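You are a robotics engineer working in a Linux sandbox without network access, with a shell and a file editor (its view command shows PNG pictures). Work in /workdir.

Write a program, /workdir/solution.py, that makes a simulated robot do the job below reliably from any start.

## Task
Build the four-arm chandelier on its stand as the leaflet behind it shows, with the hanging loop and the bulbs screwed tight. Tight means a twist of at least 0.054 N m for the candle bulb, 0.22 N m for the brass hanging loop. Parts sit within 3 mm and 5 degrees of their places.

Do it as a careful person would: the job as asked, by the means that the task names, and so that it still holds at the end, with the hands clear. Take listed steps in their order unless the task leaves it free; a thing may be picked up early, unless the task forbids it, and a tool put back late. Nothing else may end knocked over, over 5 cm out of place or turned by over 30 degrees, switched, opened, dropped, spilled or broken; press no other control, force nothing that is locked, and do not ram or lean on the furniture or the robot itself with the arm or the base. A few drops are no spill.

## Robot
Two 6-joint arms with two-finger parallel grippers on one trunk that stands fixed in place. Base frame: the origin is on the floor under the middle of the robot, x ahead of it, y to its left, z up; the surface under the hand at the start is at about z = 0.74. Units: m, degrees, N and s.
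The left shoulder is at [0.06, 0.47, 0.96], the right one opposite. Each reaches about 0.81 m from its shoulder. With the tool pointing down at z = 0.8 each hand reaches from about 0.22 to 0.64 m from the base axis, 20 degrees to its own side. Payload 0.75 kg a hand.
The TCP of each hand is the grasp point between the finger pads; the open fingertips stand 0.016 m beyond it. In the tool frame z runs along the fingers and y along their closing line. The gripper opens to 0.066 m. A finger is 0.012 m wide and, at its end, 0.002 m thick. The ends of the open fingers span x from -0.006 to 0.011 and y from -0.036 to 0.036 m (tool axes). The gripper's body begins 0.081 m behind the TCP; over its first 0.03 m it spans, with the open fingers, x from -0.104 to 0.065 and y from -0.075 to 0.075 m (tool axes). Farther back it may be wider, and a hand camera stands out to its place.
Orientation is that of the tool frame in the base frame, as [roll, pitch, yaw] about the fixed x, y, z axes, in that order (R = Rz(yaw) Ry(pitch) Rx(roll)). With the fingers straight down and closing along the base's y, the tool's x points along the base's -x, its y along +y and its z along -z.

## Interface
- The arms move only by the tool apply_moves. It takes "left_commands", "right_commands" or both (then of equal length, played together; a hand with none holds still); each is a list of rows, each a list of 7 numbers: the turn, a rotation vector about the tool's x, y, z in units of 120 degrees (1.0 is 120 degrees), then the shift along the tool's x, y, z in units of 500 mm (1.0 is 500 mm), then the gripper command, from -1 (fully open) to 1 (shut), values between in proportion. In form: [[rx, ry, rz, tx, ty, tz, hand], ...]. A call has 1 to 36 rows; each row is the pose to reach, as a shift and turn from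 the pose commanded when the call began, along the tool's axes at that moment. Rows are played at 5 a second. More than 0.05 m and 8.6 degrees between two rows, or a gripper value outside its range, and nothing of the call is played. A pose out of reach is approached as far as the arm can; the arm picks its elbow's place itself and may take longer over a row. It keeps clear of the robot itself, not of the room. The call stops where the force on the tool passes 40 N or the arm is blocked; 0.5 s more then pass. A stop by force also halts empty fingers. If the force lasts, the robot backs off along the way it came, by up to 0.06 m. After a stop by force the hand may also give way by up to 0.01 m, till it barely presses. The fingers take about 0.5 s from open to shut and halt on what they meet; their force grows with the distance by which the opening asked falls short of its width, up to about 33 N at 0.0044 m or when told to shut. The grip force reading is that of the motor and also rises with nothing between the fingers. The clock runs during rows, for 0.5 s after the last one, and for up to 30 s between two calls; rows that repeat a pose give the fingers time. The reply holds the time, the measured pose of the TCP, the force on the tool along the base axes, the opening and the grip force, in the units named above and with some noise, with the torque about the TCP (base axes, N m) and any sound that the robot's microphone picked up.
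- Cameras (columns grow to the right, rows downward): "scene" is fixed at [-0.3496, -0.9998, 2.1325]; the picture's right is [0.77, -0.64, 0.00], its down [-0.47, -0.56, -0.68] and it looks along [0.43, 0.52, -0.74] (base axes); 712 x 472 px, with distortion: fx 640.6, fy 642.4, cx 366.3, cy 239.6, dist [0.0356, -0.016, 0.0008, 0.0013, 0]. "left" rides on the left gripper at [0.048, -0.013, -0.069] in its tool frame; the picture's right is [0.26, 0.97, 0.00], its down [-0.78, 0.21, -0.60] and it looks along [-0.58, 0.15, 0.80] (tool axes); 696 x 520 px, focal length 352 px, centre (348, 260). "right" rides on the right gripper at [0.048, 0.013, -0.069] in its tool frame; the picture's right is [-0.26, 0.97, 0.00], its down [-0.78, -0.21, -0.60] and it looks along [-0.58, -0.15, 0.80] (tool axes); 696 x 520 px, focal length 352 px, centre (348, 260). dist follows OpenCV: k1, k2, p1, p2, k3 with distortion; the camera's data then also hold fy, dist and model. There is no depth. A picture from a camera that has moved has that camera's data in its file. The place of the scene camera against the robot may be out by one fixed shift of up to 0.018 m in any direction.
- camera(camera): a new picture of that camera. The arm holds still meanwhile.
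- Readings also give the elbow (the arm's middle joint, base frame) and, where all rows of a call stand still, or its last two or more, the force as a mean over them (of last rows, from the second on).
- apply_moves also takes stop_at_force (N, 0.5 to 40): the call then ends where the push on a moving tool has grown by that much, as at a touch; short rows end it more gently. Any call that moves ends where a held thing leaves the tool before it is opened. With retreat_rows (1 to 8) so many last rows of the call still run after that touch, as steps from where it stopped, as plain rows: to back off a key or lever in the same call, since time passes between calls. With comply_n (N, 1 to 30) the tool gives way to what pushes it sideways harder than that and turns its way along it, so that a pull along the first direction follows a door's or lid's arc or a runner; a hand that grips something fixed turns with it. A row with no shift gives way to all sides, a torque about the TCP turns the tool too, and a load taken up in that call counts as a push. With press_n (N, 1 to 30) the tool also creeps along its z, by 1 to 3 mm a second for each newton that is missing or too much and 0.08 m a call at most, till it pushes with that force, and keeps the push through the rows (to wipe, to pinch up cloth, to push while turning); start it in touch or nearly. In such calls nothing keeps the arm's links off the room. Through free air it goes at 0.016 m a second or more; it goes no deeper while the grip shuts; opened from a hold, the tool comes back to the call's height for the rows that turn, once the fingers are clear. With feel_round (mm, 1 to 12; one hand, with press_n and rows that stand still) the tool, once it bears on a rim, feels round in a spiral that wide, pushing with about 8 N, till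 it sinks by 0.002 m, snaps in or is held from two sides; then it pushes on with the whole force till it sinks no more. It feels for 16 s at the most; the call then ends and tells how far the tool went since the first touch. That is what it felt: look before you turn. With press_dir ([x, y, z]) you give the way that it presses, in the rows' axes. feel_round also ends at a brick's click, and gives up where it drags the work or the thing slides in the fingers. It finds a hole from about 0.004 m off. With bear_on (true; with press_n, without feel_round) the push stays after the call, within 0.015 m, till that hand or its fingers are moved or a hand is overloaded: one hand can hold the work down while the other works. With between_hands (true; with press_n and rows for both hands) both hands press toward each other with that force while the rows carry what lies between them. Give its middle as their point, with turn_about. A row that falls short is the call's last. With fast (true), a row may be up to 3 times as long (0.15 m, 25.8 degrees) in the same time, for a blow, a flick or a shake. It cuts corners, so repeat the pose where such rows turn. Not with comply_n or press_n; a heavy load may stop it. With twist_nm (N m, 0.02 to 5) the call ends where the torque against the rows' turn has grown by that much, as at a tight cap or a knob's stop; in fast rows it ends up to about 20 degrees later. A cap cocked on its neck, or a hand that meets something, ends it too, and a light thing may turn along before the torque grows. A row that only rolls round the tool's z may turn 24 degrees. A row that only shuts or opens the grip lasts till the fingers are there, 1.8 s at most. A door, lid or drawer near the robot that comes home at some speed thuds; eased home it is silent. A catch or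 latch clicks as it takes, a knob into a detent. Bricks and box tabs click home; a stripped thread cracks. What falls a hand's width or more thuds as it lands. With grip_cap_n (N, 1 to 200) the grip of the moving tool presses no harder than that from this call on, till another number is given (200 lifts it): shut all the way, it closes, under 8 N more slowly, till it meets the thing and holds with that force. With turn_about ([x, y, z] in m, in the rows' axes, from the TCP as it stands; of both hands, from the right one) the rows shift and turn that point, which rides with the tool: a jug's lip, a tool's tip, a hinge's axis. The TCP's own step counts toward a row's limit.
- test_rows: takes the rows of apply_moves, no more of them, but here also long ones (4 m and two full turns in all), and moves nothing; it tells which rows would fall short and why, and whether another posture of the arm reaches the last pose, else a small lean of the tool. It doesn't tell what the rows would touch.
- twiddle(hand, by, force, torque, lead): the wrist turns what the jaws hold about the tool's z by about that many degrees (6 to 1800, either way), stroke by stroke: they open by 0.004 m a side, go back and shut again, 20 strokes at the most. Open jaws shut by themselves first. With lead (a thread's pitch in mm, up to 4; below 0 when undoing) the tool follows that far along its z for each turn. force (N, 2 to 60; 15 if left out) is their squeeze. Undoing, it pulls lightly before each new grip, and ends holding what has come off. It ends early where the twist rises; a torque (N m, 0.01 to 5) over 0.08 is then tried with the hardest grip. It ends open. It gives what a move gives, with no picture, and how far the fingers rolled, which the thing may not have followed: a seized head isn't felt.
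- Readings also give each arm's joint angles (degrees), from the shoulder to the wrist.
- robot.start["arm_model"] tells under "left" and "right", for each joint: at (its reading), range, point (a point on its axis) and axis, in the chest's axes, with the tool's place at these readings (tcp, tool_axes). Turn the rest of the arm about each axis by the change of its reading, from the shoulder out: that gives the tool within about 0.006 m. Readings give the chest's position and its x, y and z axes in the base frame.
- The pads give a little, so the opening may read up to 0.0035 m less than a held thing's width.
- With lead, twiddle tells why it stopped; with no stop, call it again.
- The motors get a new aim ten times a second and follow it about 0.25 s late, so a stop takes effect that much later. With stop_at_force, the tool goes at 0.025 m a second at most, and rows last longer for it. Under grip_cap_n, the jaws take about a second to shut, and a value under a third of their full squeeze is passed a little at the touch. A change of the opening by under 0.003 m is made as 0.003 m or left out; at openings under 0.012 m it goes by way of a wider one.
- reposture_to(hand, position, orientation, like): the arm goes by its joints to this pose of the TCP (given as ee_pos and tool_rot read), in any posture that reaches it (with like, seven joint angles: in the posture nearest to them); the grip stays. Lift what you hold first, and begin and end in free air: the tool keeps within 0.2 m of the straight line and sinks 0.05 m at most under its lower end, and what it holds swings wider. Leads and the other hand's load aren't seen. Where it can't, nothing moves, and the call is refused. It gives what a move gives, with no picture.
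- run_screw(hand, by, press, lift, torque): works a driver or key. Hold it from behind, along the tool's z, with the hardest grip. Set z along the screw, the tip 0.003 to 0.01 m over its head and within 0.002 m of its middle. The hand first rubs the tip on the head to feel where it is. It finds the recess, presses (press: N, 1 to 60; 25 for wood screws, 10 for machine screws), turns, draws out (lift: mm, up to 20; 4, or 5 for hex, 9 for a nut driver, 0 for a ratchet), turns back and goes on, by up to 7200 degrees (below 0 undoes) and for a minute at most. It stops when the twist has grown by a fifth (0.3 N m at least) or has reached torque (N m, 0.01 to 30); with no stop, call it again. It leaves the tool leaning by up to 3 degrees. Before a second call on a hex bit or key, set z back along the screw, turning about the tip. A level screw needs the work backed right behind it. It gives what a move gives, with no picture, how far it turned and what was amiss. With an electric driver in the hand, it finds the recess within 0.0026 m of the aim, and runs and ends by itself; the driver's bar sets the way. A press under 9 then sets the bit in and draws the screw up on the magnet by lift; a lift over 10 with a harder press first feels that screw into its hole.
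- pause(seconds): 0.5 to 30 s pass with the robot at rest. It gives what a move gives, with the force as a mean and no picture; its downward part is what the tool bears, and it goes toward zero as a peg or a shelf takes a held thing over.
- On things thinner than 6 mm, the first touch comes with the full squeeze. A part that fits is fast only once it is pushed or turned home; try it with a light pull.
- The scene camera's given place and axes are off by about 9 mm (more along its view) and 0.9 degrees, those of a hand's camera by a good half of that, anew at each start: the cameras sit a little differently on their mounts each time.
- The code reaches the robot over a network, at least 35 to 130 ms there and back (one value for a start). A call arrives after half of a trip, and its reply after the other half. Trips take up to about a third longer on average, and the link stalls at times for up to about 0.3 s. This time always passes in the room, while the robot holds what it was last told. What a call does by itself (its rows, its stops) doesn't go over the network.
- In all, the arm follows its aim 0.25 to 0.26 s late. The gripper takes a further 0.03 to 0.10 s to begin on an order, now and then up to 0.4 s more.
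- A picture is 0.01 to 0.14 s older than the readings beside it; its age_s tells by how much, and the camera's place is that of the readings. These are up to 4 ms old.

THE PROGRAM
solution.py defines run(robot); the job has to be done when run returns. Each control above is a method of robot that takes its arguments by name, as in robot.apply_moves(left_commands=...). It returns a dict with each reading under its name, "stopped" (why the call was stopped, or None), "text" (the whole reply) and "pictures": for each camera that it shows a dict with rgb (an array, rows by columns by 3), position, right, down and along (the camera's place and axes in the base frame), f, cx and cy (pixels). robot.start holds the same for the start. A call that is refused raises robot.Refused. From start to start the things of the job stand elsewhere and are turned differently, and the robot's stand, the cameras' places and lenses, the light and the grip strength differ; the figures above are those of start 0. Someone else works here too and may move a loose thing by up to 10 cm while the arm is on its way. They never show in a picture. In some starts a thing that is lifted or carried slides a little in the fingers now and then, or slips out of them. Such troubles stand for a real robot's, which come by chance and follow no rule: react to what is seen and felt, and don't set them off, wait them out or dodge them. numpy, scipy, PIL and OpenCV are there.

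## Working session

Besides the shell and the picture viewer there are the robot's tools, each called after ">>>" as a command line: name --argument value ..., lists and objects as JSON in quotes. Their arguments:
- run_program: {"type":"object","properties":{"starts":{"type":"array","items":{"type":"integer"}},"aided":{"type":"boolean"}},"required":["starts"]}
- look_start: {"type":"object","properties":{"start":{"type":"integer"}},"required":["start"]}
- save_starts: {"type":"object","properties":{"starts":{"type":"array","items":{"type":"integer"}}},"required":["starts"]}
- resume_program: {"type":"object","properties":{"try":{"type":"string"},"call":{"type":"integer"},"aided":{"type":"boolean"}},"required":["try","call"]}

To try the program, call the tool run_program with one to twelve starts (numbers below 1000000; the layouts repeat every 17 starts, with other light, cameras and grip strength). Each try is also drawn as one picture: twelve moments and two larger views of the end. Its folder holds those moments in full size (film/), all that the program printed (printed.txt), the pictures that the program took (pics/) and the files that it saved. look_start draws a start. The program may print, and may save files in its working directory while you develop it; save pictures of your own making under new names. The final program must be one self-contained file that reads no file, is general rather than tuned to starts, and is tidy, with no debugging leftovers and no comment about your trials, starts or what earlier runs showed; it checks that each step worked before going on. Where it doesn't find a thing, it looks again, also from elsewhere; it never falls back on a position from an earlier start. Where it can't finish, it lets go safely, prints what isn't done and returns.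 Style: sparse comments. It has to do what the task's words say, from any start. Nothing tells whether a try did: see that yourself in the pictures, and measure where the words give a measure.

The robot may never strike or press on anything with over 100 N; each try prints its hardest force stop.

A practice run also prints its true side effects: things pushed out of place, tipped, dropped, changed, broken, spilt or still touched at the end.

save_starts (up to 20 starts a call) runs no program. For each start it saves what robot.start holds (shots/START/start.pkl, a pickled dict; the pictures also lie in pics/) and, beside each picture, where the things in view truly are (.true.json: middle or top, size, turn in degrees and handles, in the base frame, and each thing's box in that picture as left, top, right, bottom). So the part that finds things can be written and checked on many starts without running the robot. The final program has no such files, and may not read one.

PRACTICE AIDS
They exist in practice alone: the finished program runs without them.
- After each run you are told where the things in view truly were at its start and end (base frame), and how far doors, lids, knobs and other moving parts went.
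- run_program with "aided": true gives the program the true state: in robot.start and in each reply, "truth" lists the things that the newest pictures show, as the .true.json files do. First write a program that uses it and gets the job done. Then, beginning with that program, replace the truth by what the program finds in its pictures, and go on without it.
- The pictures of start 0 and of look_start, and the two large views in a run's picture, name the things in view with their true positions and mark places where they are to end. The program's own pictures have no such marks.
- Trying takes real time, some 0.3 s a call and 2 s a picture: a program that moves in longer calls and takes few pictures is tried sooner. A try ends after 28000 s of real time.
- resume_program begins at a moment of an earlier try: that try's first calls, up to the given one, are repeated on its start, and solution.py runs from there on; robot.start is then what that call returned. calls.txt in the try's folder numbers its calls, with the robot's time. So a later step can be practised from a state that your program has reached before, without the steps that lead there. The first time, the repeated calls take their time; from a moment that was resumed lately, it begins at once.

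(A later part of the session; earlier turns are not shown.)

```bash
cd /workdir/dev; cat s00_head.py s10_solids.py s15_parts.py s20_kin.py
```

```text
"""Assembles the four-arm chandelier with two arms and their hand cameras."""
import cv2
import numpy as np
from scipy import ndimage
from scipy.interpolate import CubicSpline
from scipy.spatial import ConvexHull, cKDTree
from scipy.spatial.transform import Rotation

MM = 0.001
DEG = np.pi / 180
UP = np.array([0.0, 0.0, 1.0])


# ---------------------------------------------------------------- poses

def rx(a):
    c, s = np.cos(a * DEG), np.sin(a * DEG)
    return np.array([[1, 0, 0], [0, c, -s], [0, s, c]])


def ry(a):
    c, s = np.cos(a * DEG), np.sin(a * DEG)
    return np.array([[c, 0, s], [0, 1, 0], [-s, 0, c]])


def rz(a):
    c, s = np.cos(a * DEG), np.sin(a * DEG)
    return np.array([[c, -s, 0], [s, c, 0], [0, 0, 1]])


def turn(vector):
    return cv2.Rodrigues(np.asarray(vector, float))[0]


def turn_vector(R):
    return Rotation.from_matrix(R).as_rotvec()


def pose(p=(0, 0, 0), R=np.eye(3)):
    T = np.eye(4)
    T[:3, :3], T[:3, 3] = R, p
    return T


def inv(T):
    return pose(-T[:3, :3].T @ T[:3, 3], T[:3, :3].T)


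def apply(T, points):
    return points @ T[:3, :3].T + T[:3, 3]


def nudged(T, twist):
    """T shifted by twist[:3] and turned about its own origin by twist[3:]."""
    return pose(T[:3, 3] + twist[:3], turn(twist[3:]) @ T[:3, :3])


def shifted(T, shift):
    return pose(T[:3, 3] + shift, T[:3, :3])


def twist_between(A, B):
    return np.r_[B[:3, 3] - A[:3, 3], turn_vector(B[:3, :3] @ A[:3, :3].T)]


def norm(v):
    return np.sqrt((v * v).sum(-1))


def unit(v):
    return v / np.maximum(norm(v), 1e-12)[..., None]


def heading(v):
    return np.arctan2(v[1], v[0]) / DEG


def wrap(angle, period=360.0):
    return (angle + period / 2) % period - period / 2


def lean(T):
    return np.arccos(np.clip(T[2, 2], -1, 1)) / DEG


# ---------------------------------------------------------------- solids

class Solid:
    """Surface points with normals; a point with a tangent lies on a sharp edge."""

    def __init__(self):
        self.points, self.normals, self.tangents = (np.zeros((0, 3)) for _ in range(3))
        self.links = np.zeros((0, 2), int)

    def add_sheet(self, points, normals):
        ids = len(self.points) + np.arange(points[..., 0].size).reshape(points.shape[:2])
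        around = np.c_[ids.ravel(), np.roll(ids, 1, 1).ravel()]
        along = np.c_[ids[1:].ravel(), ids[:-1].ravel()]
        self.links = np.vstack([self.links, around, along])
        self.add_edge(points.reshape(-1, 3), normals.reshape(-1, 3), 0)

    def add_edge(self, points, normals, tangents):
        self.points = np.vstack([self.points, points])
        self.normals = np.vstack([self.normals, np.broadcast_to(normals, points.shape)])
        self.tangents = np.vstack([self.tangents, np.broadcast_to(tangents, points.shape)])


class Lathe(Solid):
    """A profile of (radius, height) in mm, from below outward and up, turned about z."""
    CELL, MARGIN = 0.25 * MM, 40 * MM

    def __init__(self, *strokes, at=(0, 0, 0), hidden=()):
        super().__init__()
        self.at = np.array(at) * MM
        curves = [self.curve(np.array(s, float) * MM) for s in strokes]
        self.outline = np.vstack([c[0] for c in curves])
        for k, (line, normal) in enumerate(curves):
            if np.ptp(line[:, 1]) > 0.5 * MM and line[:, 0].max() > 0:
                ring = self.ring(48)
                self.add_sheet(self.spun(line, ring) + self.at, self.spun(normal, ring))
            following = curves[(k + 1) % len(curves)][1][0]
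            if line[-1, 0] > MM and normal[-1] @ following < 0.9 and k not in hidden:
                ring = self.ring(int(line[-1, 0] * 6500) + 16)
                self.add_edge(self.spun(line[-1:], ring)[0] + self.at,
                              self.spun(unit(normal[-1:] + following), ring)[0], np.cross(UP, ring))
        self.table = None

    @staticmethod
    def curve(knots):
        s = np.r_[0, np.cumsum(norm(np.diff(knots, axis=0)))]
        t = np.linspace(0, s[-1], int(s[-1] / MM) + 2)
        spline = CubicSpline(s, knots)
        return spline(t), unit(spline(t, 1))[:, ::-1] * [1, -1]

    @staticmethod
    def ring(count):
        a = np.arange(count) * 2 * np.pi / count
        return np.c_[np.cos(a), np.sin(a), 0 * a]

    @staticmethod
    def spun(line, ring):
        return line[:, None, :1] * ring + line[:, None, 1:] * UP

    def distance(self, X):
        if self.table is None:
            self.low = np.array([self.outline[:, 0].max(), 0]) * -1 + [0, self.outline[:, 1].min()] - self.MARGIN
            size = ((self.outline.max(0) + self.MARGIN - self.low) / self.CELL).astype(int)
            inside = np.zeros(size[::-1], np.uint8)
            for mirror in (1, -1):
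                corners = (self.outline * [mirror, 1] - self.low) / self.CELL
                cv2.fillPoly(inside, [np.round(corners).astype(np.int32)], 1)
            outer, inner = (cv2.distanceTransform(m, cv2.DIST_L2, 5) for m in (1 - inside, inside))
            self.table = (outer - inner + 0.5).T * self.CELL
        X = X - self.at
        return lookup(self.table, self.low, self.CELL, np.hypot(X[..., 0], X[..., 1]), X[..., 2])


class Tube(Solid):
    """A round bar bent through (x, z) points in mm."""
    CELL, MARGIN = 0.5 * MM, 40 * MM

    def __init__(self, knots, radius):
        super().__init__()
        self.radius = radius * MM
        self.line, across = Lathe.curve(np.array(knots, float) * MM)
        ring = Lathe.ring(20)
        normals = np.insert(across, 1, 0, 1)[:, None] * ring[:, :1] + ring[:, 1:2] * [0, 1, 0]
        self.add_sheet(np.insert(self.line, 1, 0, 1)[:, None] + normals * self.radius, normals)
        self.table = None

    def distance(self, X):
        if self.table is None:
            self.low = self.line.min(0) - self.MARGIN
            size = ((self.line.max(0) + self.MARGIN - self.low) / self.CELL).astype(int)
            grid = np.indices(size).transpose(1, 2, 0) * self.CELL + self.low
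            self.table = cKDTree(self.line).query(grid)[0]
        return np.hypot(lookup(self.table, self.low, self.CELL, X[..., 0], X[..., 2]), X[..., 1]) - self.radius


class Box(Solid):
    """A box between two corners in mm; a flat one is only an outline drawn on a surface."""

    def __init__(self, low, high, yaw=0.0, step=1.0, hollow=False):
        super().__init__()
        low, high = np.array(low) * MM, np.array(high) * MM
        self.middle, self.half, self.R = (low + high) / 2, (high - low) / 2, rz(yaw)
        self.flat = self.half[2] == 0
        for axis in range(2 if self.flat else 3):
            count = int(2 * self.half[axis] / (step * MM)) + 1
            along = ((np.arange(count) + 0.5) / count * 2 - 1)[:, None] * self.half * np.eye(3)[axis]
            for signs in ((1, 1), (-1, 1), (1, -1), (-1, -1))[:2 if self.flat else 4]:
                side = np.insert(signs, axis, 0)
                normal = unit(side * [1.0, 1.0, 0.0 if self.flat else 1.0]) * (-1 if hollow else 1)
                self.add_edge((self.middle + side * self.half + along) @ self.R.T, self.R @ normal, self.R[:, axis])

    def distance(self, X):
        if self.flat:
            return np.ones(X.shape[:-1])
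        d = np.abs(X @ self.R - self.middle) - self.half
        return norm(np.maximum(d, 0)) + np.minimum(d.max(-1), 0)


class Wedge(Solid):
    """A tapering bar between two rectangles (x0, x1, y0, y1, z) in mm; only its outline shows."""

    def __init__(self, *ends):
        super().__init__()
        base, tip = (np.array([(a, c, z), (b, c, z), (b, d, z), (a, d, z)]) * MM for a, b, c, d, z in ends)
        rims = [np.linspace(c, np.roll(c, -1, 0), 6).transpose(1, 0, 2).reshape(-1, 3) for c in (base, tip)]
        faces = unit(np.cross(np.roll(base, -1, 0) - base, tip - base)).repeat(6, 0)
        self.add_sheet(np.vstack([np.linspace(*rims, 24), [rims[1]]]), np.vstack([[faces] * 24, [faces * 0 + UP]]))

    def distance(self, X):
        return np.ones(X.shape[:-1])


def lookup(table, low, cell, a, b):
    i, j = (a - low[0]) / cell, (b - low[1]) / cell
    ic, jc = np.clip(i, 0, table.shape[0] - 1), np.clip(j, 0, table.shape[1] - 1)
    near = table[(ic + 0.5).astype(int), (jc + 0.5).astype(int)]
    beyond = np.hypot(i - ic, j - jc) * cell
    return np.where(beyond > 0, np.hypot(near, beyond), near)


class Shape:
    def __init__(self, *solids):
        self.solids = solids
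        self.points, self.normals, self.tangents = (
            np.vstack([getattr(s, name) for s in solids]) for name in ("points", "normals", "tangents"))
        starts = np.cumsum([0] + [len(s.points) for s in solids])
        self.links = np.vstack([s.links + k for s, k in zip(solids, starts)])
        self.sharp = np.flatnonzero(norm(self.tangents) > 0)
        self.low, self.high = self.points.min(0), self.points.max(0)
        self.middle = (self.low + self.high) / 2
        self.reach = norm(self.points - self.middle).max()

    def distance(self, X):
        return np.min([s.distance(X) for s in self.solids], axis=0)

    def contour(self, eye):
        """Points of the outline and of sharp edges as seen from eye, with normals across the view."""
        facing = ((eye - self.points) * self.normals).sum(1)
        i, j = self.links[facing[self.links[:, 0]] * facing[self.links[:, 1]] < 0].T
        w = (facing[i] / (facing[i] - facing[j]))[:, None]
        smooth = self.points[i] * (1 - w) + self.points[j] * w
        across = np.cross(self.tangents[self.sharp], unit(eye - self.points[self.sharp]))
        clear = norm(across) > 0.3
        k, across = self.sharp[clear], unit(across[clear])
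        across *= np.where((across * self.normals[k]).sum(1) < 0, -1, 1)[:, None]
        return (np.vstack([smooth, self.points[k]]),
                np.vstack([unit(self.normals[i] * (1 - w) + self.normals[j] * w), across]))



# ---------------------------------------------------------------- the parts, in mm, each standing on z = 0

def chain(*corners):
    return list(zip(corners, corners[1:]))


def post(radius, height, at):
    return Lathe(*chain((0, 0), (radius, 0), (radius, height), (0, height)), at=at)


def bush(inner, outer, height, at=(0, 0, 0)):
    return Lathe(*chain((inner, 0), (outer, 0), (outer, height), (inner, height), (inner, 0)), at=at)


COLUMNS = (-112.5, -37.5, 37.5, 112.5)
SHAPES = {
    "tray": Shape(
        Box((-159, -390, -12), (159, 390, 0), step=3),
        *[Box((x - 10.5, 343, 0), (x + 10.5, 377, 17)) for x in COLUMNS],
        *[post(4.6, 7, (x, 185, 0)) for x in COLUMNS],
        *[post(9.4, 10.2, (x, -265, 0)) for x in COLUMNS],
        *[bush(7.6, 18, 14.5, (x, -335.3, 0)) for x in COLUMNS]),
    "body": Shape(
        Lathe(*chain((0, 0), (76, 0), (76, 14)), [(76, 14), (75, 16.5), (72.5, 17.5)],
              *chain((72.5, 17.5), (17.4, 17.5), (11, 35.5)), [(11, 35.5), (30, 45), (46.1, 62.8)],
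              *chain((46.1, 62.8), (46.1, 87.4), (4.8, 87.4), (4.8, 192), (3, 194), (0, 194)), hidden=(0, 3, 4, 7, 8)),
        *[Box((20, -3.9, 87.4), (38, 3.9, 87.4), yaw, hollow=True) for yaw in (0, 90, 180, 270)]),
    "arm": Shape(
        Box((-9.1, -4.2, 0), (9.1, 4.2, 23.5)),
        Tube([(2.5, 22), (4.2, 30.1), (7.6, 40.1), (20.6, 48.2), (32.4, 42.6), (40.8, 29.9), (48.6, 14.8),
              (63.1, 4.1), (78.5, 5.8), (89.7, 18), (91.1, 36)], 3.7),
        Lathe(*chain((0, 35.5), (14.3, 35.5), (14.3, 37.6), (9, 37.6), (9, 81.4), (8.4, 82.9), (7.5, 82.9),
                     (7.5, 65), (0, 65)), at=(91.1, 0, 0), hidden=(3, 4, 7))),
    "plate": Shape(Lathe(*chain((5.3, 0), (26.4, 0), (26.4, 7.6)), [(26.4, 7.6), (16, 10.3), (5.3, 12)],
                         [(5.3, 12), (5.3, 0)])),
    "baluster": Shape(Lathe([(5, 0), (9, 0)], [(9, 0), (17.4, 7), (22.8, 18), (20.9, 29), (15, 42), (10.4, 52)],
                            *chain((10.4, 52), (5, 52), (5, 0)))),
    "bead": Shape(Lathe([(4.9, 0), (8.2, 0)], [(8.2, 0), (14.15, 6), (16.8, 15), (14.15, 24), (8.2, 30)],
                        *chain((8.2, 30), (4.9, 30), (4.9, 0)), hidden=(0, 1))),
    "loop": Shape(
        Lathe(*chain((0, 0), (13, 0), (13, 12)), [(13, 12), (8.9, 15.8), (0, 17)], hidden=(1,)),
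        Tube([(14.8 * np.sin(a), 32.3 - 14.8 * np.cos(a)) for a in np.linspace(0, 2 * np.pi, 13)], 3.5)),
    "pan": Shape(Lathe(*chain((10.4, 0), (14.1, 0), (27.3, 6.5), (27.3, 15), (25.8, 15), (25.8, 7.5), (10.4, 3),
                              (10.4, 0)), hidden=(0, 4))),
    "sleeve": Shape(bush(10.2, 13.55, 40)),
    "bulb": Shape(Lathe(*chain((0, 0), (6.8, 0), (6.8, 18.2), (7.8, 18.2)),
                        [(7.8, 18.2), (11.3, 29), (16.2, 41), (17.9, 54), (15.7, 68), (11, 81), (5.4, 91), (0, 96.7)],
                        hidden=(1,))),
}
FINGERTIP = Shape(Wedge((-8.7, 12.9, 1.55, 10.1, -6), (-1.5, 8.3, -0.25, 1.25, 15.8)))
TABLE, TRAY = 0.740, 0.752
COUNTS = {"body": 1, "arm": 4, "plate": 1, "baluster": 1, "bead": 1, "loop": 1, "pan": 4, "sleeve": 4, "bulb": 4}

# ---------------------------------------------------------------- the arm's geometry

SHOULDER = {"left": np.array([0.06, 0.47, 0.96]), "right": np.array([0.06, -0.47, 0.96])}
MIRROR = {"left": -1.0, "right": 1.0}
UPPER_ARM, FOREARM, HAND = np.array([0.0595, 0.0, 0.3]), 0.3, 0.1997
DOWN = np.diag([-1.0, 1.0, -1.0])
OPEN = 0.066


def forward(side, q):
    m = MIRROR[side]
    upper = rz(m * q[0]) @ ry(q[1])
    fore = upper @ ry(q[2])
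    R = fore @ rz(m * q[3]) @ ry(q[4]) @ rz(m * q[5])
    return pose(SHOULDER[side] + upper @ UPPER_ARM + fore[:, 2] * FOREARM + R[:, 2] * HAND, R)


def inverse(side, T):
    """Joint angles for a pose of the tool, or None if it is out of reach."""
    m, upper = MIRROR[side], norm(UPPER_ARM)
    wrist = T[:3, 3] - T[:3, 2] * HAND - SHOULDER[side]
    cosine = (wrist @ wrist - upper ** 2 - FOREARM ** 2) / (2 * upper * FOREARM)
    if cosine > 0.999:
        return None
    bend, crank = np.arccos(cosine), np.arctan2(UPPER_ARM[0], UPPER_ARM[2])
    swing = heading(wrist)
    pitch = (np.arctan2(np.hypot(*wrist[:2]), wrist[2]) - crank
             - np.arctan2(FOREARM * np.sin(bend), upper + FOREARM * cosine)) / DEG
    elbow = (bend + crank) / DEG
    M = (rz(swing) @ ry(pitch + elbow)).T @ T[:3, :3]
    return np.array([m * swing, pitch, elbow, m * heading(M[:, 2]), lean(M), m * heading([-M[2, 0], M[2, 1]])])
```

```bash
cd /workdir/dev; cat s30_pic.py s40_world.py
```

```text
# ---------------------------------------------------------------- pictures

def finger_distance(X, width):
    """Distance from points in the tool frame to the two wedge-shaped fingers."""
    back = 0.016 - X[..., 2]
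    across = np.abs(X[..., 1]) - width / 2
    thick = np.minimum(0.0013 + 0.41 * back, 0.024)
    ahead = X[..., 0] - np.minimum(0.0083 + 0.21 * back + 0.5 * (back - 0.035).clip(0), 0.03)
    behind = -X[..., 0] - np.minimum(0.0015 + 0.33 * back, 0.026)
    return np.max([-back, -across, (across - thick) * 0.93, ahead * 0.9, behind * 0.95], axis=0)


class Picture:
    def __init__(self, data):
        self.rgb = data["rgb"]
        self.f, self.centre = data["f"], np.array([data["cx"], data["cy"]]) - 0.5
        self.size = np.array(self.rgb.shape[1::-1])
        image = cv2.GaussianBlur(self.rgb.astype(np.float32), (0, 0), 0.7)
        r, g, b = image.transpose(2, 0, 1)
        self.channels = np.dstack([(r + g + b) / 3, 1.2 * (r - g), 1.2 * ((r + g) / 2 - b)])
        self.gap_maps = None

    def gaps(self, u, normal):
        """Distance in pixels to the nearest edge that runs across each normal."""
        if self.gap_maps is None:
            gain = 1 / np.sqrt(self.channels[..., :1] + 25) / 8
            dx, dy = (cv2.Sobel(self.channels, cv2.CV_32F, *d) * gain for d in ((1, 0), (0, 1)))
            xx, xy, yy = (dx * dx).sum(2), (dx * dy).sum(2), (dy * dy).sum(2)
            angle, strength = np.arctan2(2 * xy, xx - yy) / 2, np.sqrt(xx + yy) * 100
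            edges = cv2.Canny((strength * np.cos(angle)).astype(np.int16), (strength * np.sin(angle)).astype(np.int16),
                              30, 55, L2gradient=True) > 0
            self.gap_maps = np.array([cv2.distanceTransform(
                (~edges | (np.abs(wrap(angle / DEG - 15 * k, 180)) > 17)).astype(np.uint8), cv2.DIST_L2, 3)
                for k in range(12)])
        bins = np.round(np.arctan2(normal[..., 1], normal[..., 0]) / DEG / 15).astype(int) % 12
        at = (np.clip(u, 0, self.size - 1) + 0.5).astype(int)
        return np.where(self.holds(u, 0), self.gap_maps[bins, at[..., 1], at[..., 0]], 99)

    def project(self, camera, X):
        Y = (X - camera[:3, 3]) @ camera[:3, :3]
        return Y[..., :2] / np.maximum(Y[..., 2:], 1e-3) * self.f + self.centre, Y[..., 2]

    def holds(self, u, margin=4):
        return ((u > margin) & (u < self.size - 1 - margin)).all(-1)

    def sample(self, image, u):
        u = u.astype(np.float32)
        return cv2.remap(image, u[..., 0], u[..., 1], cv2.INTER_LINEAR, borderMode=cv2.BORDER_REPLICATE)

    def edges_near(self, u, normal, width):
        """Offset and weight of the best edge along each normal, within about width pixels."""
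        radius = int(max(3, np.ceil(2.5 * width)))
        steps = np.arange(-2 * radius - 2, 2 * radius + 3) / 2
        line = u[:, None] + steps[:, None] * normal[:, None]
        side = normal[:, None, ::-1] * [1, -1]
        colour = sum(self.sample(self.channels, line + k * side) for k in (-1.5, 0, 1.5)) / 3
        strength = norm(colour[:, 4:] - colour[:, :-4]) / np.sqrt(colour[:, 2:-2, 0].clip(0) + 25) / 2
        before, here, after, steps = strength[:, :-2], strength[:, 1:-1], strength[:, 2:], steps[3:-3]
        merit = ((here >= after) & (here > before)) * np.minimum(here, 3) * np.exp(-0.5 * (steps / width) ** 2)
        best = np.arange(len(u)), merit.argmax(1)
        found = (merit[best] > 0) & self.holds(u, 2)
        between = (after - before)[best] / np.maximum((2 * here - before - after)[best], 1e-6) / 4
        return steps[best[1]] + between * found, np.clip(here[best] - 0.25, 0, 1) * found


def hidden(points, eye, blockers):
    """Marches from each point to the eye; blockers are distance functions."""
    span = norm(eye - points)
    way = (eye - points) / span[:, None]
    gone = np.full(len(points), 1.2 * MM)
    blocked = np.zeros(len(points), bool)
    active = np.arange(len(points))
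    for step in range(40):
        X = points[active] + way[active] * gone[active, None]
        d = np.min([distance(X) for distance in blockers], axis=0)
        blocked[active] = d < -0.35 * MM
        gone[active] += np.maximum(d, (0.8 + 0.1 * step) * MM)
        active = active[~blocked[active] & (gone[active] < span[active] - 0.01)]
        if not len(active):
            break
    return blocked


def spaced(u, normal, cell):
    """Indices that keep one point per cell and direction."""
    direction = np.round(np.arctan2(normal[:, 1], normal[:, 0]) / (np.pi / 2)).astype(int) % 4
    cells = (u // cell).astype(int)
    return np.unique((cells[:, 0] * 1000 + cells[:, 1]) * 4 + direction, return_index=True)[1]


def placed(shape, T):
    back = inv(T)
    return lambda X: shape.distance(apply(back, X))



# ---------------------------------------------------------------- estimation

def spread(shift, angle):
    """Standard deviations of a twist from mm and degrees, each one number or three."""
    return np.r_[np.broadcast_to(shift, 3) * MM, np.broadcast_to(angle, 3) * DEG]


def about(point, R=np.eye(3)):
    """Maps a twist about a point, along axes R, to the same motion about the base's origin."""
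    return np.block([[R, np.cross(point, R, axisb=0, axisc=0)], [np.zeros((3, 3)), R]])


class Belief:
    """One Gaussian over the errors of both arms and the poses of all things."""
    SIZE = 200

    def __init__(self):
        self.cov = np.zeros((self.SIZE, self.SIZE))
        self.members = []

    def join(self, member, count):
        first = sum(len(m.ids) for m in self.members)
        self.members.append(member)
        return np.arange(first, first + count)

    def blur(self, ids, deviations, keep=1.0):
        self.cov[ids] *= keep
        self.cov[:, ids] *= keep
        self.cov[ids, ids] += np.square(deviations)

    def saved(self):
        return [m.value for m in self.members]

    def move(self, saved, change):
        for member, value in zip(self.members, saved):
            member.value = member.changed(value, change[member.ids])


class Thing:
    """A pose in the frame of its parent: the base (None), a hand or another thing."""
    changed = staticmethod(nudged)

    def __init__(self, belief, kind):
        self.belief, self.kind, self.shape = belief, kind, SHAPES[kind]
        self.ids = belief.join(self, 6)
        self.parent, self.value = None, np.eye(4)
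        self.known = self.fitted = False

    def put(self, T, deviations, parent=None):
        self.parent, self.value, self.known = parent, T, True
        self.belief.blur(self.ids, deviations, keep=0)

    def pose(self):
        return self.parent.pose() @ self.value if self.parent else self.value

    def jacobian(self):
        J = self.parent.jacobian().copy() if self.parent else np.zeros((6, Belief.SIZE))
        J[:, self.ids] = about(self.pose()[:3, 3], self.parent.pose()[:3, :3] if self.parent else np.eye(3))
        return J

    def attach(self, parent):
        """Changes the parent and keeps both the pose and what is known about it."""
        T, J = self.pose(), self.jacobian()
        self.parent, self.value = parent, inv(parent.pose()) @ T if parent else T
        new = self.jacobian()
        own = new[:, self.ids].copy()
        new[:, self.ids] = 0
        A = np.eye(Belief.SIZE)
        A[self.ids] = np.linalg.solve(own, J - new)
        self.belief.cov = A @ self.belief.cov @ A.T

    def middle(self):
        return apply(self.pose(), self.shape.middle)


class Limb:
    """Where a hand truly is: offsets of the joints, the base and the camera, and a slack that fades as it moves."""
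    changed = staticmethod(np.add)
    SLACK = spread(0.5, 0.1)
    PRIOR = np.r_[0.8, 0.8, 0.8, 3.0, 2.0, 1.5, spread((5, 4, 3), 0.4), spread(5, 0.25), SLACK]

    def __init__(self, belief, side):
        self.belief, self.side = belief, side
        self.ids, self.value = belief.join(self, 24), np.zeros(24)
        belief.blur(self.ids, self.PRIOR)
        self.mount = pose((0.0477, 0.0126 * MIRROR[side], -0.0694), rz(90 + 14.85 * MIRROR[side]) @ rx(-36.6))
        self.q, self.width, self.q_seen = np.zeros(6), OPEN, np.zeros(6)
        self.cached = None, None

    def base(self, value):
        return nudged(pose(SHOULDER[self.side]), value[6:12]) @ pose(-SHOULDER[self.side])

    def pose(self, q=None, value=None):
        q, value = self.q if q is None else q, self.value if value is None else value
        return nudged(self.base(value) @ forward(self.side, q + value[:6]), value[18:])

    def joints_for(self, T):
        q = inverse(self.side, inv(self.base(self.value)) @ nudged(T, -self.value[18:]))
        return None if q is None else q - self.value[:6]

    def camera(self, q=None):
        return self.pose(q) @ self.lens()

    def lens(self):
        return nudged(self.mount, self.value[12:18])

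    def jacobian(self):
        if not np.array_equal(self.cached[0], self.q):
            T, J = self.pose(), np.zeros((6, Belief.SIZE))
            J[:, self.ids] = about(T[:3, 3]) @ np.array(
                [twist_between(T, self.pose(value=self.value + step)) for step in np.eye(24) * 1e-4]).T / 1e-4
            self.cached = self.q, J
        return self.cached[1]

    def camera_jacobian(self):
        J = self.jacobian().copy()
        J[:, self.ids[12:18]] = about(self.camera()[:3, 3], self.pose()[:3, :3])
        return J

    def fade(self):
        keep = np.exp(-norm(self.q - self.q_seen) / 25 - 0.02)
        self.value = np.r_[self.value[:18], self.value[18:] * keep]
        self.belief.blur(self.ids[18:], self.SLACK * np.sqrt(1 - keep ** 2), keep)
        self.belief.blur(self.ids[:18], self.PRIOR[:18] * 0.006)
        self.q_seen = self.q


class Finger:
    kind, shape = "finger", FINGERTIP

    def __init__(self, hand, sign):
        self.hand, self.sign = hand, sign

    def pose(self):
        return self.hand.pose() @ pose((0, self.sign * self.hand.width / 2, 0), np.diag([1, self.sign, 1]))

    def jacobian(self):
        return self.hand.jacobian()


class View(Picture):
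    def __init__(self, hand, data):
        super().__init__(data)
        axes = Rotation.from_matrix(np.array([data["right"], data["down"], data["along"]]).T).as_matrix()
        self.hand, self.width = hand, hand.width
        self.q = inverse(hand.side, pose(data["position"], axes) @ inv(hand.mount))

    def camera(self):
        return self.hand.camera(self.q)

    def fingers(self):
        back = inv(self.hand.pose(self.q))
        return lambda X: finger_distance(apply(back, X), self.width) - 0.8 * MM


class Outline:
    """The visible edges of a shape in one view, kept in the shape's own frame."""

    def __init__(self, view, shape, T, others, cell=4):
        self.view = view
        camera = view.camera()
        eye = camera[:3, 3]
        self.points, self.normals = shape.contour(apply(inv(T), eye))
        X, u, n, _ = self.seen(camera, T)
        inside = np.flatnonzero(view.holds(u) & ((X - eye) @ camera[:3, 2] > 0.02))
        keep = inside[spaced(u[inside], n[inside], cell)]
        self.whole = len(keep) * len(u) / max(len(inside), 1)
        if len(keep):
            rays = X[keep] - eye
            blockers = [] if shape is FINGERTIP else [view.fingers(), placed(shape, T)]
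            for other in others:
                to = other.middle() - eye
                if (norm(rays * np.clip(rays @ to / (rays * rays).sum(1), 0, 1)[:, None] - to) < other.shape.reach).any():
                    blockers.append(placed(other.shape, other.pose()))
            keep = keep[~hidden(X[keep], eye, blockers)] if blockers else keep
        self.points, self.normals = self.points[keep], self.normals[keep]

    def __len__(self):
        return len(self.points)

    def seen(self, camera, T):
        """Points, pixels, normals in the picture, and how far each edge moves per twist of the shape."""
        X, M = apply(T, self.points), self.normals @ T[:3, :3].T
        u, depth = self.view.project(camera, X)
        across = M @ camera[:3, :2]
        slope = M * (self.view.f / np.maximum(depth, 0.01) / np.maximum(norm(across), 0.1))[:, None]
        return X, u, unit(across), np.hstack([slope, np.cross(X, slope)])

    def measure(self, camera, T, width):
        """Rows, offsets and weights of the edges found within about width pixels."""
        _, u, n, rows = self.seen(camera, T)
        offsets, weights = self.view.edges_near(u, n, width)
        noise = 0.35 ** 2 + (0.12 * MM * norm(rows[:, :3])) ** 2 + (width - 1) ** 2 / 4
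        weights = weights / (1 + (1.5 * offsets / width) ** 2) ** 2 / noise
        return rows, offsets, weights / (3 + len(u) / 60)

    def support(self, camera, T):
        """The share of the outline that lies on edges of the picture."""
        _, u, n, rows = self.seen(camera, T)
        offsets, weights = self.view.edges_near(u, n, 1.5)
        width = np.hypot(0.9, 0.25 * MM * norm(rows[:, :3]))
        return np.mean(np.minimum(2 * weights, 1) * np.exp(-0.5 * (offsets / width) ** 2))


def search(view, camera, X, n, cov, extra=None, count=500):
    """The twist, drawn from cov, that lays the points X best on edges; a cross-entropy search."""
    rng = np.random.default_rng(0)
    pick = rng.permutation(len(X))[:200]
    X, n = X[pick], n[pick]
    scales, axes = np.linalg.eigh(cov)
    basis = axes * np.sqrt(scales.clip(0))
    mean, root = np.zeros(6), np.eye(6) * 1.2
    for _ in range(8):
        draws = mean + rng.normal(size=(count, 6)) @ root.T
        draws[0] = mean
        twists = draws @ basis.T
        centre = X.mean(0)
        shifts = twists[:, :3] + np.cross(twists[:, 3:], centre) + centre
        turns = Rotation.from_rotvec(twists[:, 3:]).as_matrix().transpose(0, 2, 1)
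        u = view.project(camera, (X - centre) @ turns + shifts[:, None])[0]
        width = np.clip(0.45 * np.median(norm(u.std(0))), 1.5, 12)
        score = np.exp(-0.5 * (view.gaps(u, n) / width) ** 2).mean(1) - 0.003 * (draws ** 2).sum(1)
        if extra:
            score += extra(lambda Y: view.project(camera, (Y - centre) @ turns + shifts[:, None])[0])
        best = draws[np.argsort(-score)[:count // 35]]
        mean, root = best[:4].mean(0), np.linalg.cholesky(0.8 * np.cov(best.T) + 0.15 * root @ root.T)
    return basis @ mean


class World:
    def __init__(self):
        self.belief = Belief()
        self.tray = Thing(self.belief, "tray")
        self.parts = [Thing(self.belief, kind) for kind, count in COUNTS.items() for _ in range(count)]
        self.body = self.parts[0]

    def things(self, *but):
        return [t for t in [self.tray] + self.parts if t.known and t not in but]

    def absorb(self, view, extra=None):
        """Corrects the belief by one picture; gives the support of each thing that shows in it."""
        hand, belief = view.hand, self.belief
        hand.q, hand.width = view.q, view.width
        hand.fade()
        saved, change = belief.saved(), np.zeros(Belief.SIZE)
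        cov = belief.cov.copy()
        things = self.things()
        if hand.width > 0.06:
            things += [Finger(hand, 1), Finger(hand, -1)]

        def outline(thing):
            others = [] if thing.kind == "finger" else self.things(thing)
            return Outline(view, thing.shape, thing.pose(), others)

        outlines = {t: o for t in things for o in [outline(t)] if len(o) >= 10}
        relative = {t: t.jacobian() - hand.camera_jacobian() for t in things}

        def doubt(thing):
            rows = outlines[thing].seen(hand.camera(), thing.pose())[3]
            return np.sqrt(np.mean((rows @ relative[thing] @ cov @ relative[thing].T * rows).sum(1)))

        def align(group, extra=None):
            nonlocal change, cov
            J = relative[group[0]]
            X, n = (np.vstack(v) for v in zip(*[outlines[t].seen(hand.camera(), t.pose())[:3:2] for t in group]))
            S = J @ cov @ J.T
            twist = search(view, hand.camera(), X, n, S, extra, 3000 if extra else 500)
            gain = cov @ J.T @ np.linalg.pinv(S, 1e-12)
            change, cov = change + gain @ twist, cov - 0.999 * gain @ J @ cov
            belief.move(saved, change)

        fingers = [t for t in outlines if t.kind == "finger"]
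        steady = [t for t in outlines if t.kind != "finger" and t.parent is not hand
                  and np.trace(cov[np.ix_(t.ids[:3], t.ids[:3])]) < (2 * MM) ** 2 or t is self.tray]
        for group, hint in [(fingers, None), (steady, extra)] + [([t], None) for t in outlines if t not in fingers + steady]:
            if group and max(map(doubt, group)) > 2.5:
                align(group, hint)
                outlines.update({t: o for t in group for o in [outline(t)] if len(o) >= 10})

        used = dict(outlines)
        for width in (3, 2.5, 2, 1.5, 1.3, 1.3):
            camera = hand.camera()
            H, b = np.zeros_like(cov), np.zeros(Belief.SIZE)
            for thing, edges in used.items():
                rows, offsets, weights = edges.measure(camera, thing.pose(), width)
                J = relative[thing]
                information = rows.T @ (rows * weights[:, None])
                H += J.T @ information @ J
                b += J.T @ (rows.T @ (weights * offsets) + information @ J @ change)
            cov = np.linalg.solve(np.eye(Belief.SIZE) + belief.cov @ H, belief.cov)
            change = cov @ b
            belief.move(saved, change)
            if width < 2:
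                support = {t: o.support(hand.camera(), t.pose()) for t, o in outlines.items()}
                used = {t: o for t, o in outlines.items() if support[t] > 0.3}
        belief.cov = (cov + cov.T) / 2
        view.outlines = outlines
        return {t: s for t, s in support.items() if len(outlines[t]) > 25}
```

```bash
cd /workdir/dev; cat s60_hand.py devtools.py devrun.py; cat ../tmp/e2.py
```

```text
# ---------------------------------------------------------------- moving a hand

def floats(values):
    return np.asarray(values, float).tolist()


def rpy(T):
    return floats(Rotation.from_matrix(T[:3, :3]).as_euler("xyz", degrees=True))


class Hand(Limb):
    """Friction holds a joint until its command leads by lead[0] (going down in angle) or lead[1] (going up)."""
    GIVE = np.array([0.05, 0.08, 0.15, 0.2, 0.2, 0.2])
    LEARN = np.array([0.5, 0.8, 0.5, 0.3, 0.4, 0.3])

    def __init__(self, robot, belief, side):
        super().__init__(belief, side)
        self.robot, self.asked = robot, OPEN
        self.lead = np.array([[-0.13, -2.25, -0.75, -0.05, -0.15, -0.1], [0.13, -0.15, -0.1, 0.05, 0.15, 0.1]])
        self.take(robot.start)
        self.command = forward(side, self.q + self.lead.mean(0))
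        self.exact = False

    def take(self, reply):
        R = Rotation.from_euler("xyz", reply[self.side + "_tool_rot"], degrees=True).as_matrix()
        q = inverse(self.side, pose(reply[self.side + "_ee_pos"], R))
        self.q = np.delete(reply[self.side + "_joint angles"], 2) if q is None else q
        self.width, self.reply = reply[self.side + "_width"], reply
        return reply

    def lose_command(self):
        self.command, self.exact = forward(self.side, self.q + self.lead.mean(0)), False

    def anchor(self):
        """Makes the commanded pose known again; for free air."""
        q = self.q + self.lead.mean(0)
        T = forward(self.side, q)
        self.take(self.robot.reposture_to(hand=self.side, position=floats(T[:3, 3]), orientation=rpy(T),
                                          like=floats(np.insert(q, 2, 0))))
        self.command, self.exact = T, True

    def play(self, poses, **options):
        """Commands a series of poses; False if the robot stopped before their end."""
        for first in range(0, len(poses), 36):
            steps = [inv(self.command) @ T for T in poses[first:first + 36]]
            rows = [floats([*turn_vector(T[:3, :3]) / DEG / 120, *T[:3, 3] / 0.5, 1 - 2 * self.asked / OPEN])
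                    for T in steps]
            reply = self.take(self.robot.apply_moves(**{self.side + "_commands": rows}, **options))
            self.command = poses[first:first + 36][-1]
            if reply["stopped"]:
                self.command = forward(self.side, self.q)
                return False
        return True

    def follow(self, path, learn=True, **options):
        """Runs through joint angles so that the joints, not their commands, arrive."""
        previous, way = self.q, np.zeros(6)
        commands = []
        for q in path:
            change = q - previous
            way = np.clip(way + change / self.GIVE, -1, 1)
            commands.append(q + self.lead.mean(0) + way * (self.lead[1] - self.lead[0]) / 2)
            previous = q
        done = self.play([forward(self.side, q) for q in commands + commands[-1:]], **options)
        if done and learn:
            miss = np.clip(path[-1] - self.q, -0.4, 0.4)
            self.lead += miss * np.array([1 - way, 1 + way]).clip(0.5, 2) / 2 * self.LEARN
        return done

    def between(self, a, b, step=0.02):
        span = twist_between(forward(self.side, a), forward(self.side, b))
        count = max(norm(span[:3]) / step, norm(span[3:]) / DEG / 5.5, np.abs(b - a).max() / 5)
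        return list(np.linspace(a, b, int(count) + 2)[1:])

    def line(self, start, goal, step):
        span = twist_between(start, goal)
        count = int(max(norm(span[:3]) / step, norm(span[3:]) / DEG / 3)) + 1
        return [self.joints_for(nudged(start, span * (k + 1) / count)) for k in range(count)]

    def slide(self, T, step=0.008, **options):
        return self.follow(self.line(self.pose(), T, step), **options)

    def jaws(self, width, **options):
        self.asked = float(np.clip(width, 0, OPEN))
        self.play([self.command] * 4, **options)

    def look(self):
        return View(self, self.robot.camera(camera=self.side)["pictures"][self.side])
np.set_printoptions(precision=3,suppress=True,linewidth=170)
U6=np.array([MM]*3+[DEG]*3)
NAMES={'curved brass arm':'arm','amber bead':'bead','brass drip pan':'pan','teal baluster':'baluster','brass clamping plate':'plate','brass chandelier body':'body','ivory candle sleeve':'sleeve'}
def truth_things(truth):
    out=[]
    for t in truth:
        k=NAMES.get(t['name'])
        if not k: continue
        R=rz(t['yaw']);c=np.array(t['centre'])
        p=c-R@[.0485 if k=='arm' else 0,0,0];p[2]=t['foot_top_z'][0]+(.002 if k=='arm' else 0)
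        out.append([k,pose(p,R@ry(1 if k=='arm' else 0)@rz(45 if k=='body' else 0))])
    return out
def drawn(view,scale=1,gam=.8,flip=True):
    im=(255*(view.rgb[:,:,::-1]/255.)**gam).astype(np.uint8);im=cv2.resize(im,None,fx=scale,fy=scale,interpolation=cv2.INTER_CUBIC)
    for t,o in getattr(view,'outlines',{}).items():
        for u in o.seen(view.camera(),t.pose())[1]: cv2.circle(im,tuple(np.round(((u+.5)*scale-.5)*8).astype(int).tolist()),6,(255,0,255),-1,cv2.LINE_AA,3)
    return im[::-1,::-1].copy() if flip else im
def fmt(sup): return ' '.join(f'{t.kind[:3]}{s:.2f}' for t,s in sup.items())

import pickle,time,os,sys,traceback
class Tap:
    """dev: records calls"""
    def __init__(s,robot): s.r=robot;s.start=robot.start;s.log=[('start',{},robot.start)];s.n=0;s.Refused=robot.Refused
    def __getattr__(s,name):
        if name.startswith('__'): raise AttributeError(name)
        f=getattr(s.r,name)
        def call(**kw):
            r=f(**kw);s.n+=1
            q={k:v for k,v in r.items() if k!='pictures'}
            q['pictures']={c:{k:(cv2.imencode('.png',v)[1] if k=='rgb' else v) for k,v in p.items()} for c,p in r.get('pictures',{}).items()}
            s.log.append((name,kw,q));return r
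        return call
    def save(s): pickle.dump(s.log,open('log.pkl','wb'))
def aim(side,p,tilt=0,roll=0,side_tilt=0):
    d=np.array(p)-SHOULDER[side]
    return pose(p,rz(heading(d))@rx(side_tilt)@ry(-tilt)@rz(roll)@DOWN)
def goto(h,T,**kw):
    q=h.joints_for(T)
    assert q is not None and q[2]>16,(q,T)
    return h.follow(h.between(h.q,q),**kw)
def err(h,T): return twist_between(T,h.pose())/U6
def shot(W,h,name=None):
    v=h.look();sup=W.absorb(v)
    if name: cv2.imwrite(f'v_{name}.jpg',drawn(v))
    return sup
def boot0(robot,sides=('left','right')):
    W=World();H={s:Hand(robot,W.belief,s) for s in SHOULDER}
    W.tray.put(pose([.4435,-.0552,TRAY]),spread((1,1,.01),(.001,.001,.1)))
    L=truth_things(robot.start['truth'])+[['loop',pose([.555,.13,TRAY],rz(-90))]]+[['bulb',pose([.4435+x*MM,-.3905,TRAY])] for x in COLUMNS]
    for k,T in L:
        t=next(p for p in W.parts if p.kind==k and not p.known);t.put(T,spread((.6,.6,.3),(.3,.3,1)))
    for s,h in H.items():
        h.anchor();m=-MIRROR[s]
        if s in sides:
            for p,tilt,roll in(([.33,.12*m,1.04],10,0),([.42,.2*m,1.0],10,80),([.4,.1*m,1.03],25,-80)):
                goto(h,aim(s,p,tilt,roll));print(fmt(shot(W,h)))
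        goto(h,aim(s,[.25,.42*m,1.03]))
    return W,H
def tru(robot,name):
    r=robot.camera(camera='scene')
    for t in r['truth']:
        if name in t['name']: print('  truth',t['name'],t['centre'],t['yaw'],t['tilt'],t['foot_top_z'])
def rep(h,tag,T=None):
    r=h.reply;s=h.side
    print(tag,'p',(h.pose()[:3,3]*1000).round(1),'err',None if T is None else err(h,T).round(1),'F',r[s+'_ft_force'],'M',r[s+'_wrist_torque'],'w',r[s+'_width'],r[s+'_grip_force'],r['stopped'] or '',r.get('sound') or '')
def settle(h,T,tol=.5,n=4):
    for i in range(n):
        h.slide(T)
        if norm(err(h,T)[:3])<tol: break
    return i+1
def grab(W,h,t,width=0,**kw):
    h.jaws(width,**kw);t.attach(h);W.belief.blur(t.ids,spread(1,2))
def show(t,T=None):
    sd=np.sqrt(np.diag(t.belief.cov)[t.ids])/U6
    return f"{t.kind} {(t.value[:3,3]*1000).round(1)} {(turn_vector(t.value[:3,:3])/DEG).round(1) if T is None else (twist_between(T,t.value)/U6).round(1)} sd {sd.round(1)}"
def run(robot):
    robot=Tap(robot);W,H=boot0(robot);h=H['right'];b=W.body
    c=b.pose()[:3,3]
    G=aim('right',c+[0,0,.0874+.011],55,0)@pose([-.003,0,-.008])
    pre=G@pose([0,0,-.06])
    goto(h,shifted(pre,[0,0,.13]));h.slide(pre,.02);shot(W,h,'a');settle(h,G);rep(h,'at',G)
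    h.jaws(0);rep(h,'shut',G);shot(W,h,'b')
    for d in([0,-.02],[0,-.05],[.03,-.05],[-.02,-.05],[-.02,0],[-.015,.035]):
        T=shifted(G,[*d,0]);h.slide(T,.005,learn=False);rep(h,'drag',T);tru(robot,'body')
    h.slide(h.pose());h.jaws(OPEN);h.slide(h.pose()@pose([0,0,-.06]));h.slide(shifted(h.pose(),[0,0,.15]),.02)
    b.value=shifted(b.value,[-.015,.03,0]);W.belief.blur(b.ids,spread((8,8,0),(0,0,8)));print(fmt(shot(W,h,'c')),show(b));tru(robot,'body')
    goto(h,aim('right',[.25,-.42,1.03]))
    pickle.dump((W,{s:{k:v for k,v in h.__dict__.items() if k!='robot'} for s,h in H.items()}),open('x.pkl','wb')) if 0 else 0
    h=H['left'];arm=[p for p in W.parts if p.kind=='arm'][1]
    grasp=pose([.014,0,.046],rz(180)@DOWN)@pose([-.003,0,0])
    G=arm.pose()@grasp;print(h.joints_for(G))
    goto(h,shifted(G,[0,0,.15]));h.jaws(.03);h.slide(shifted(G,[0,0,.05]),.02);print(fmt(shot(W,h,'d')));G=arm.pose()@grasp
    settle(h,G);rep(h,'at',G);shot(W,h,'e');grab(W,h,arm);v0=arm.value;rep(h,'shut',G);print(fmt(shot(W,h,'f')),show(arm,v0))
    h.slide(shifted(G,[0,0,.2]),.01);W.belief.blur(arm.ids,spread(1,2));print(fmt(shot(W,h,'g')),show(arm,v0))
    k=min(range(4),key=lambda k:norm(apply(b.pose(),rz(90*k)@[.03,0,0])-SHOULDER['left']))
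    seat=lambda dz:b.pose()@pose(R=rz(90*k))@pose([.029,0,.0874+dz])@inv(arm.value)
    print(h.joints_for(seat(.1)))
    goto(h,seat(.11));print(fmt(shot(W,h,'h')));h.slide(seat(.03),.02);print(fmt(shot(W,h,'i')),show(arm,v0));print(settle(h,seat(.004)));print(fmt(shot(W,h,'j')),show(arm,v0),show(b))
    print(settle(h,seat(.002),.3));rep(h,'above',seat(.002))
    for dz in(-.003,-.008,-.016,-.024,-.03):
        h.slide(seat(dz),.003,learn=False);rep(h,f'in {dz}',seat(dz))
    tru(robot,'arm');shot(W,h,'k')
    h.slide(h.pose());h.jaws(.03);arm.attach(b);W.belief.blur(arm.ids,spread(2,2));h.slide(shifted(h.pose(),[0,0,.1]),.02);print(fmt(shot(W,h,'l')),show(arm))
    robot.save()
```

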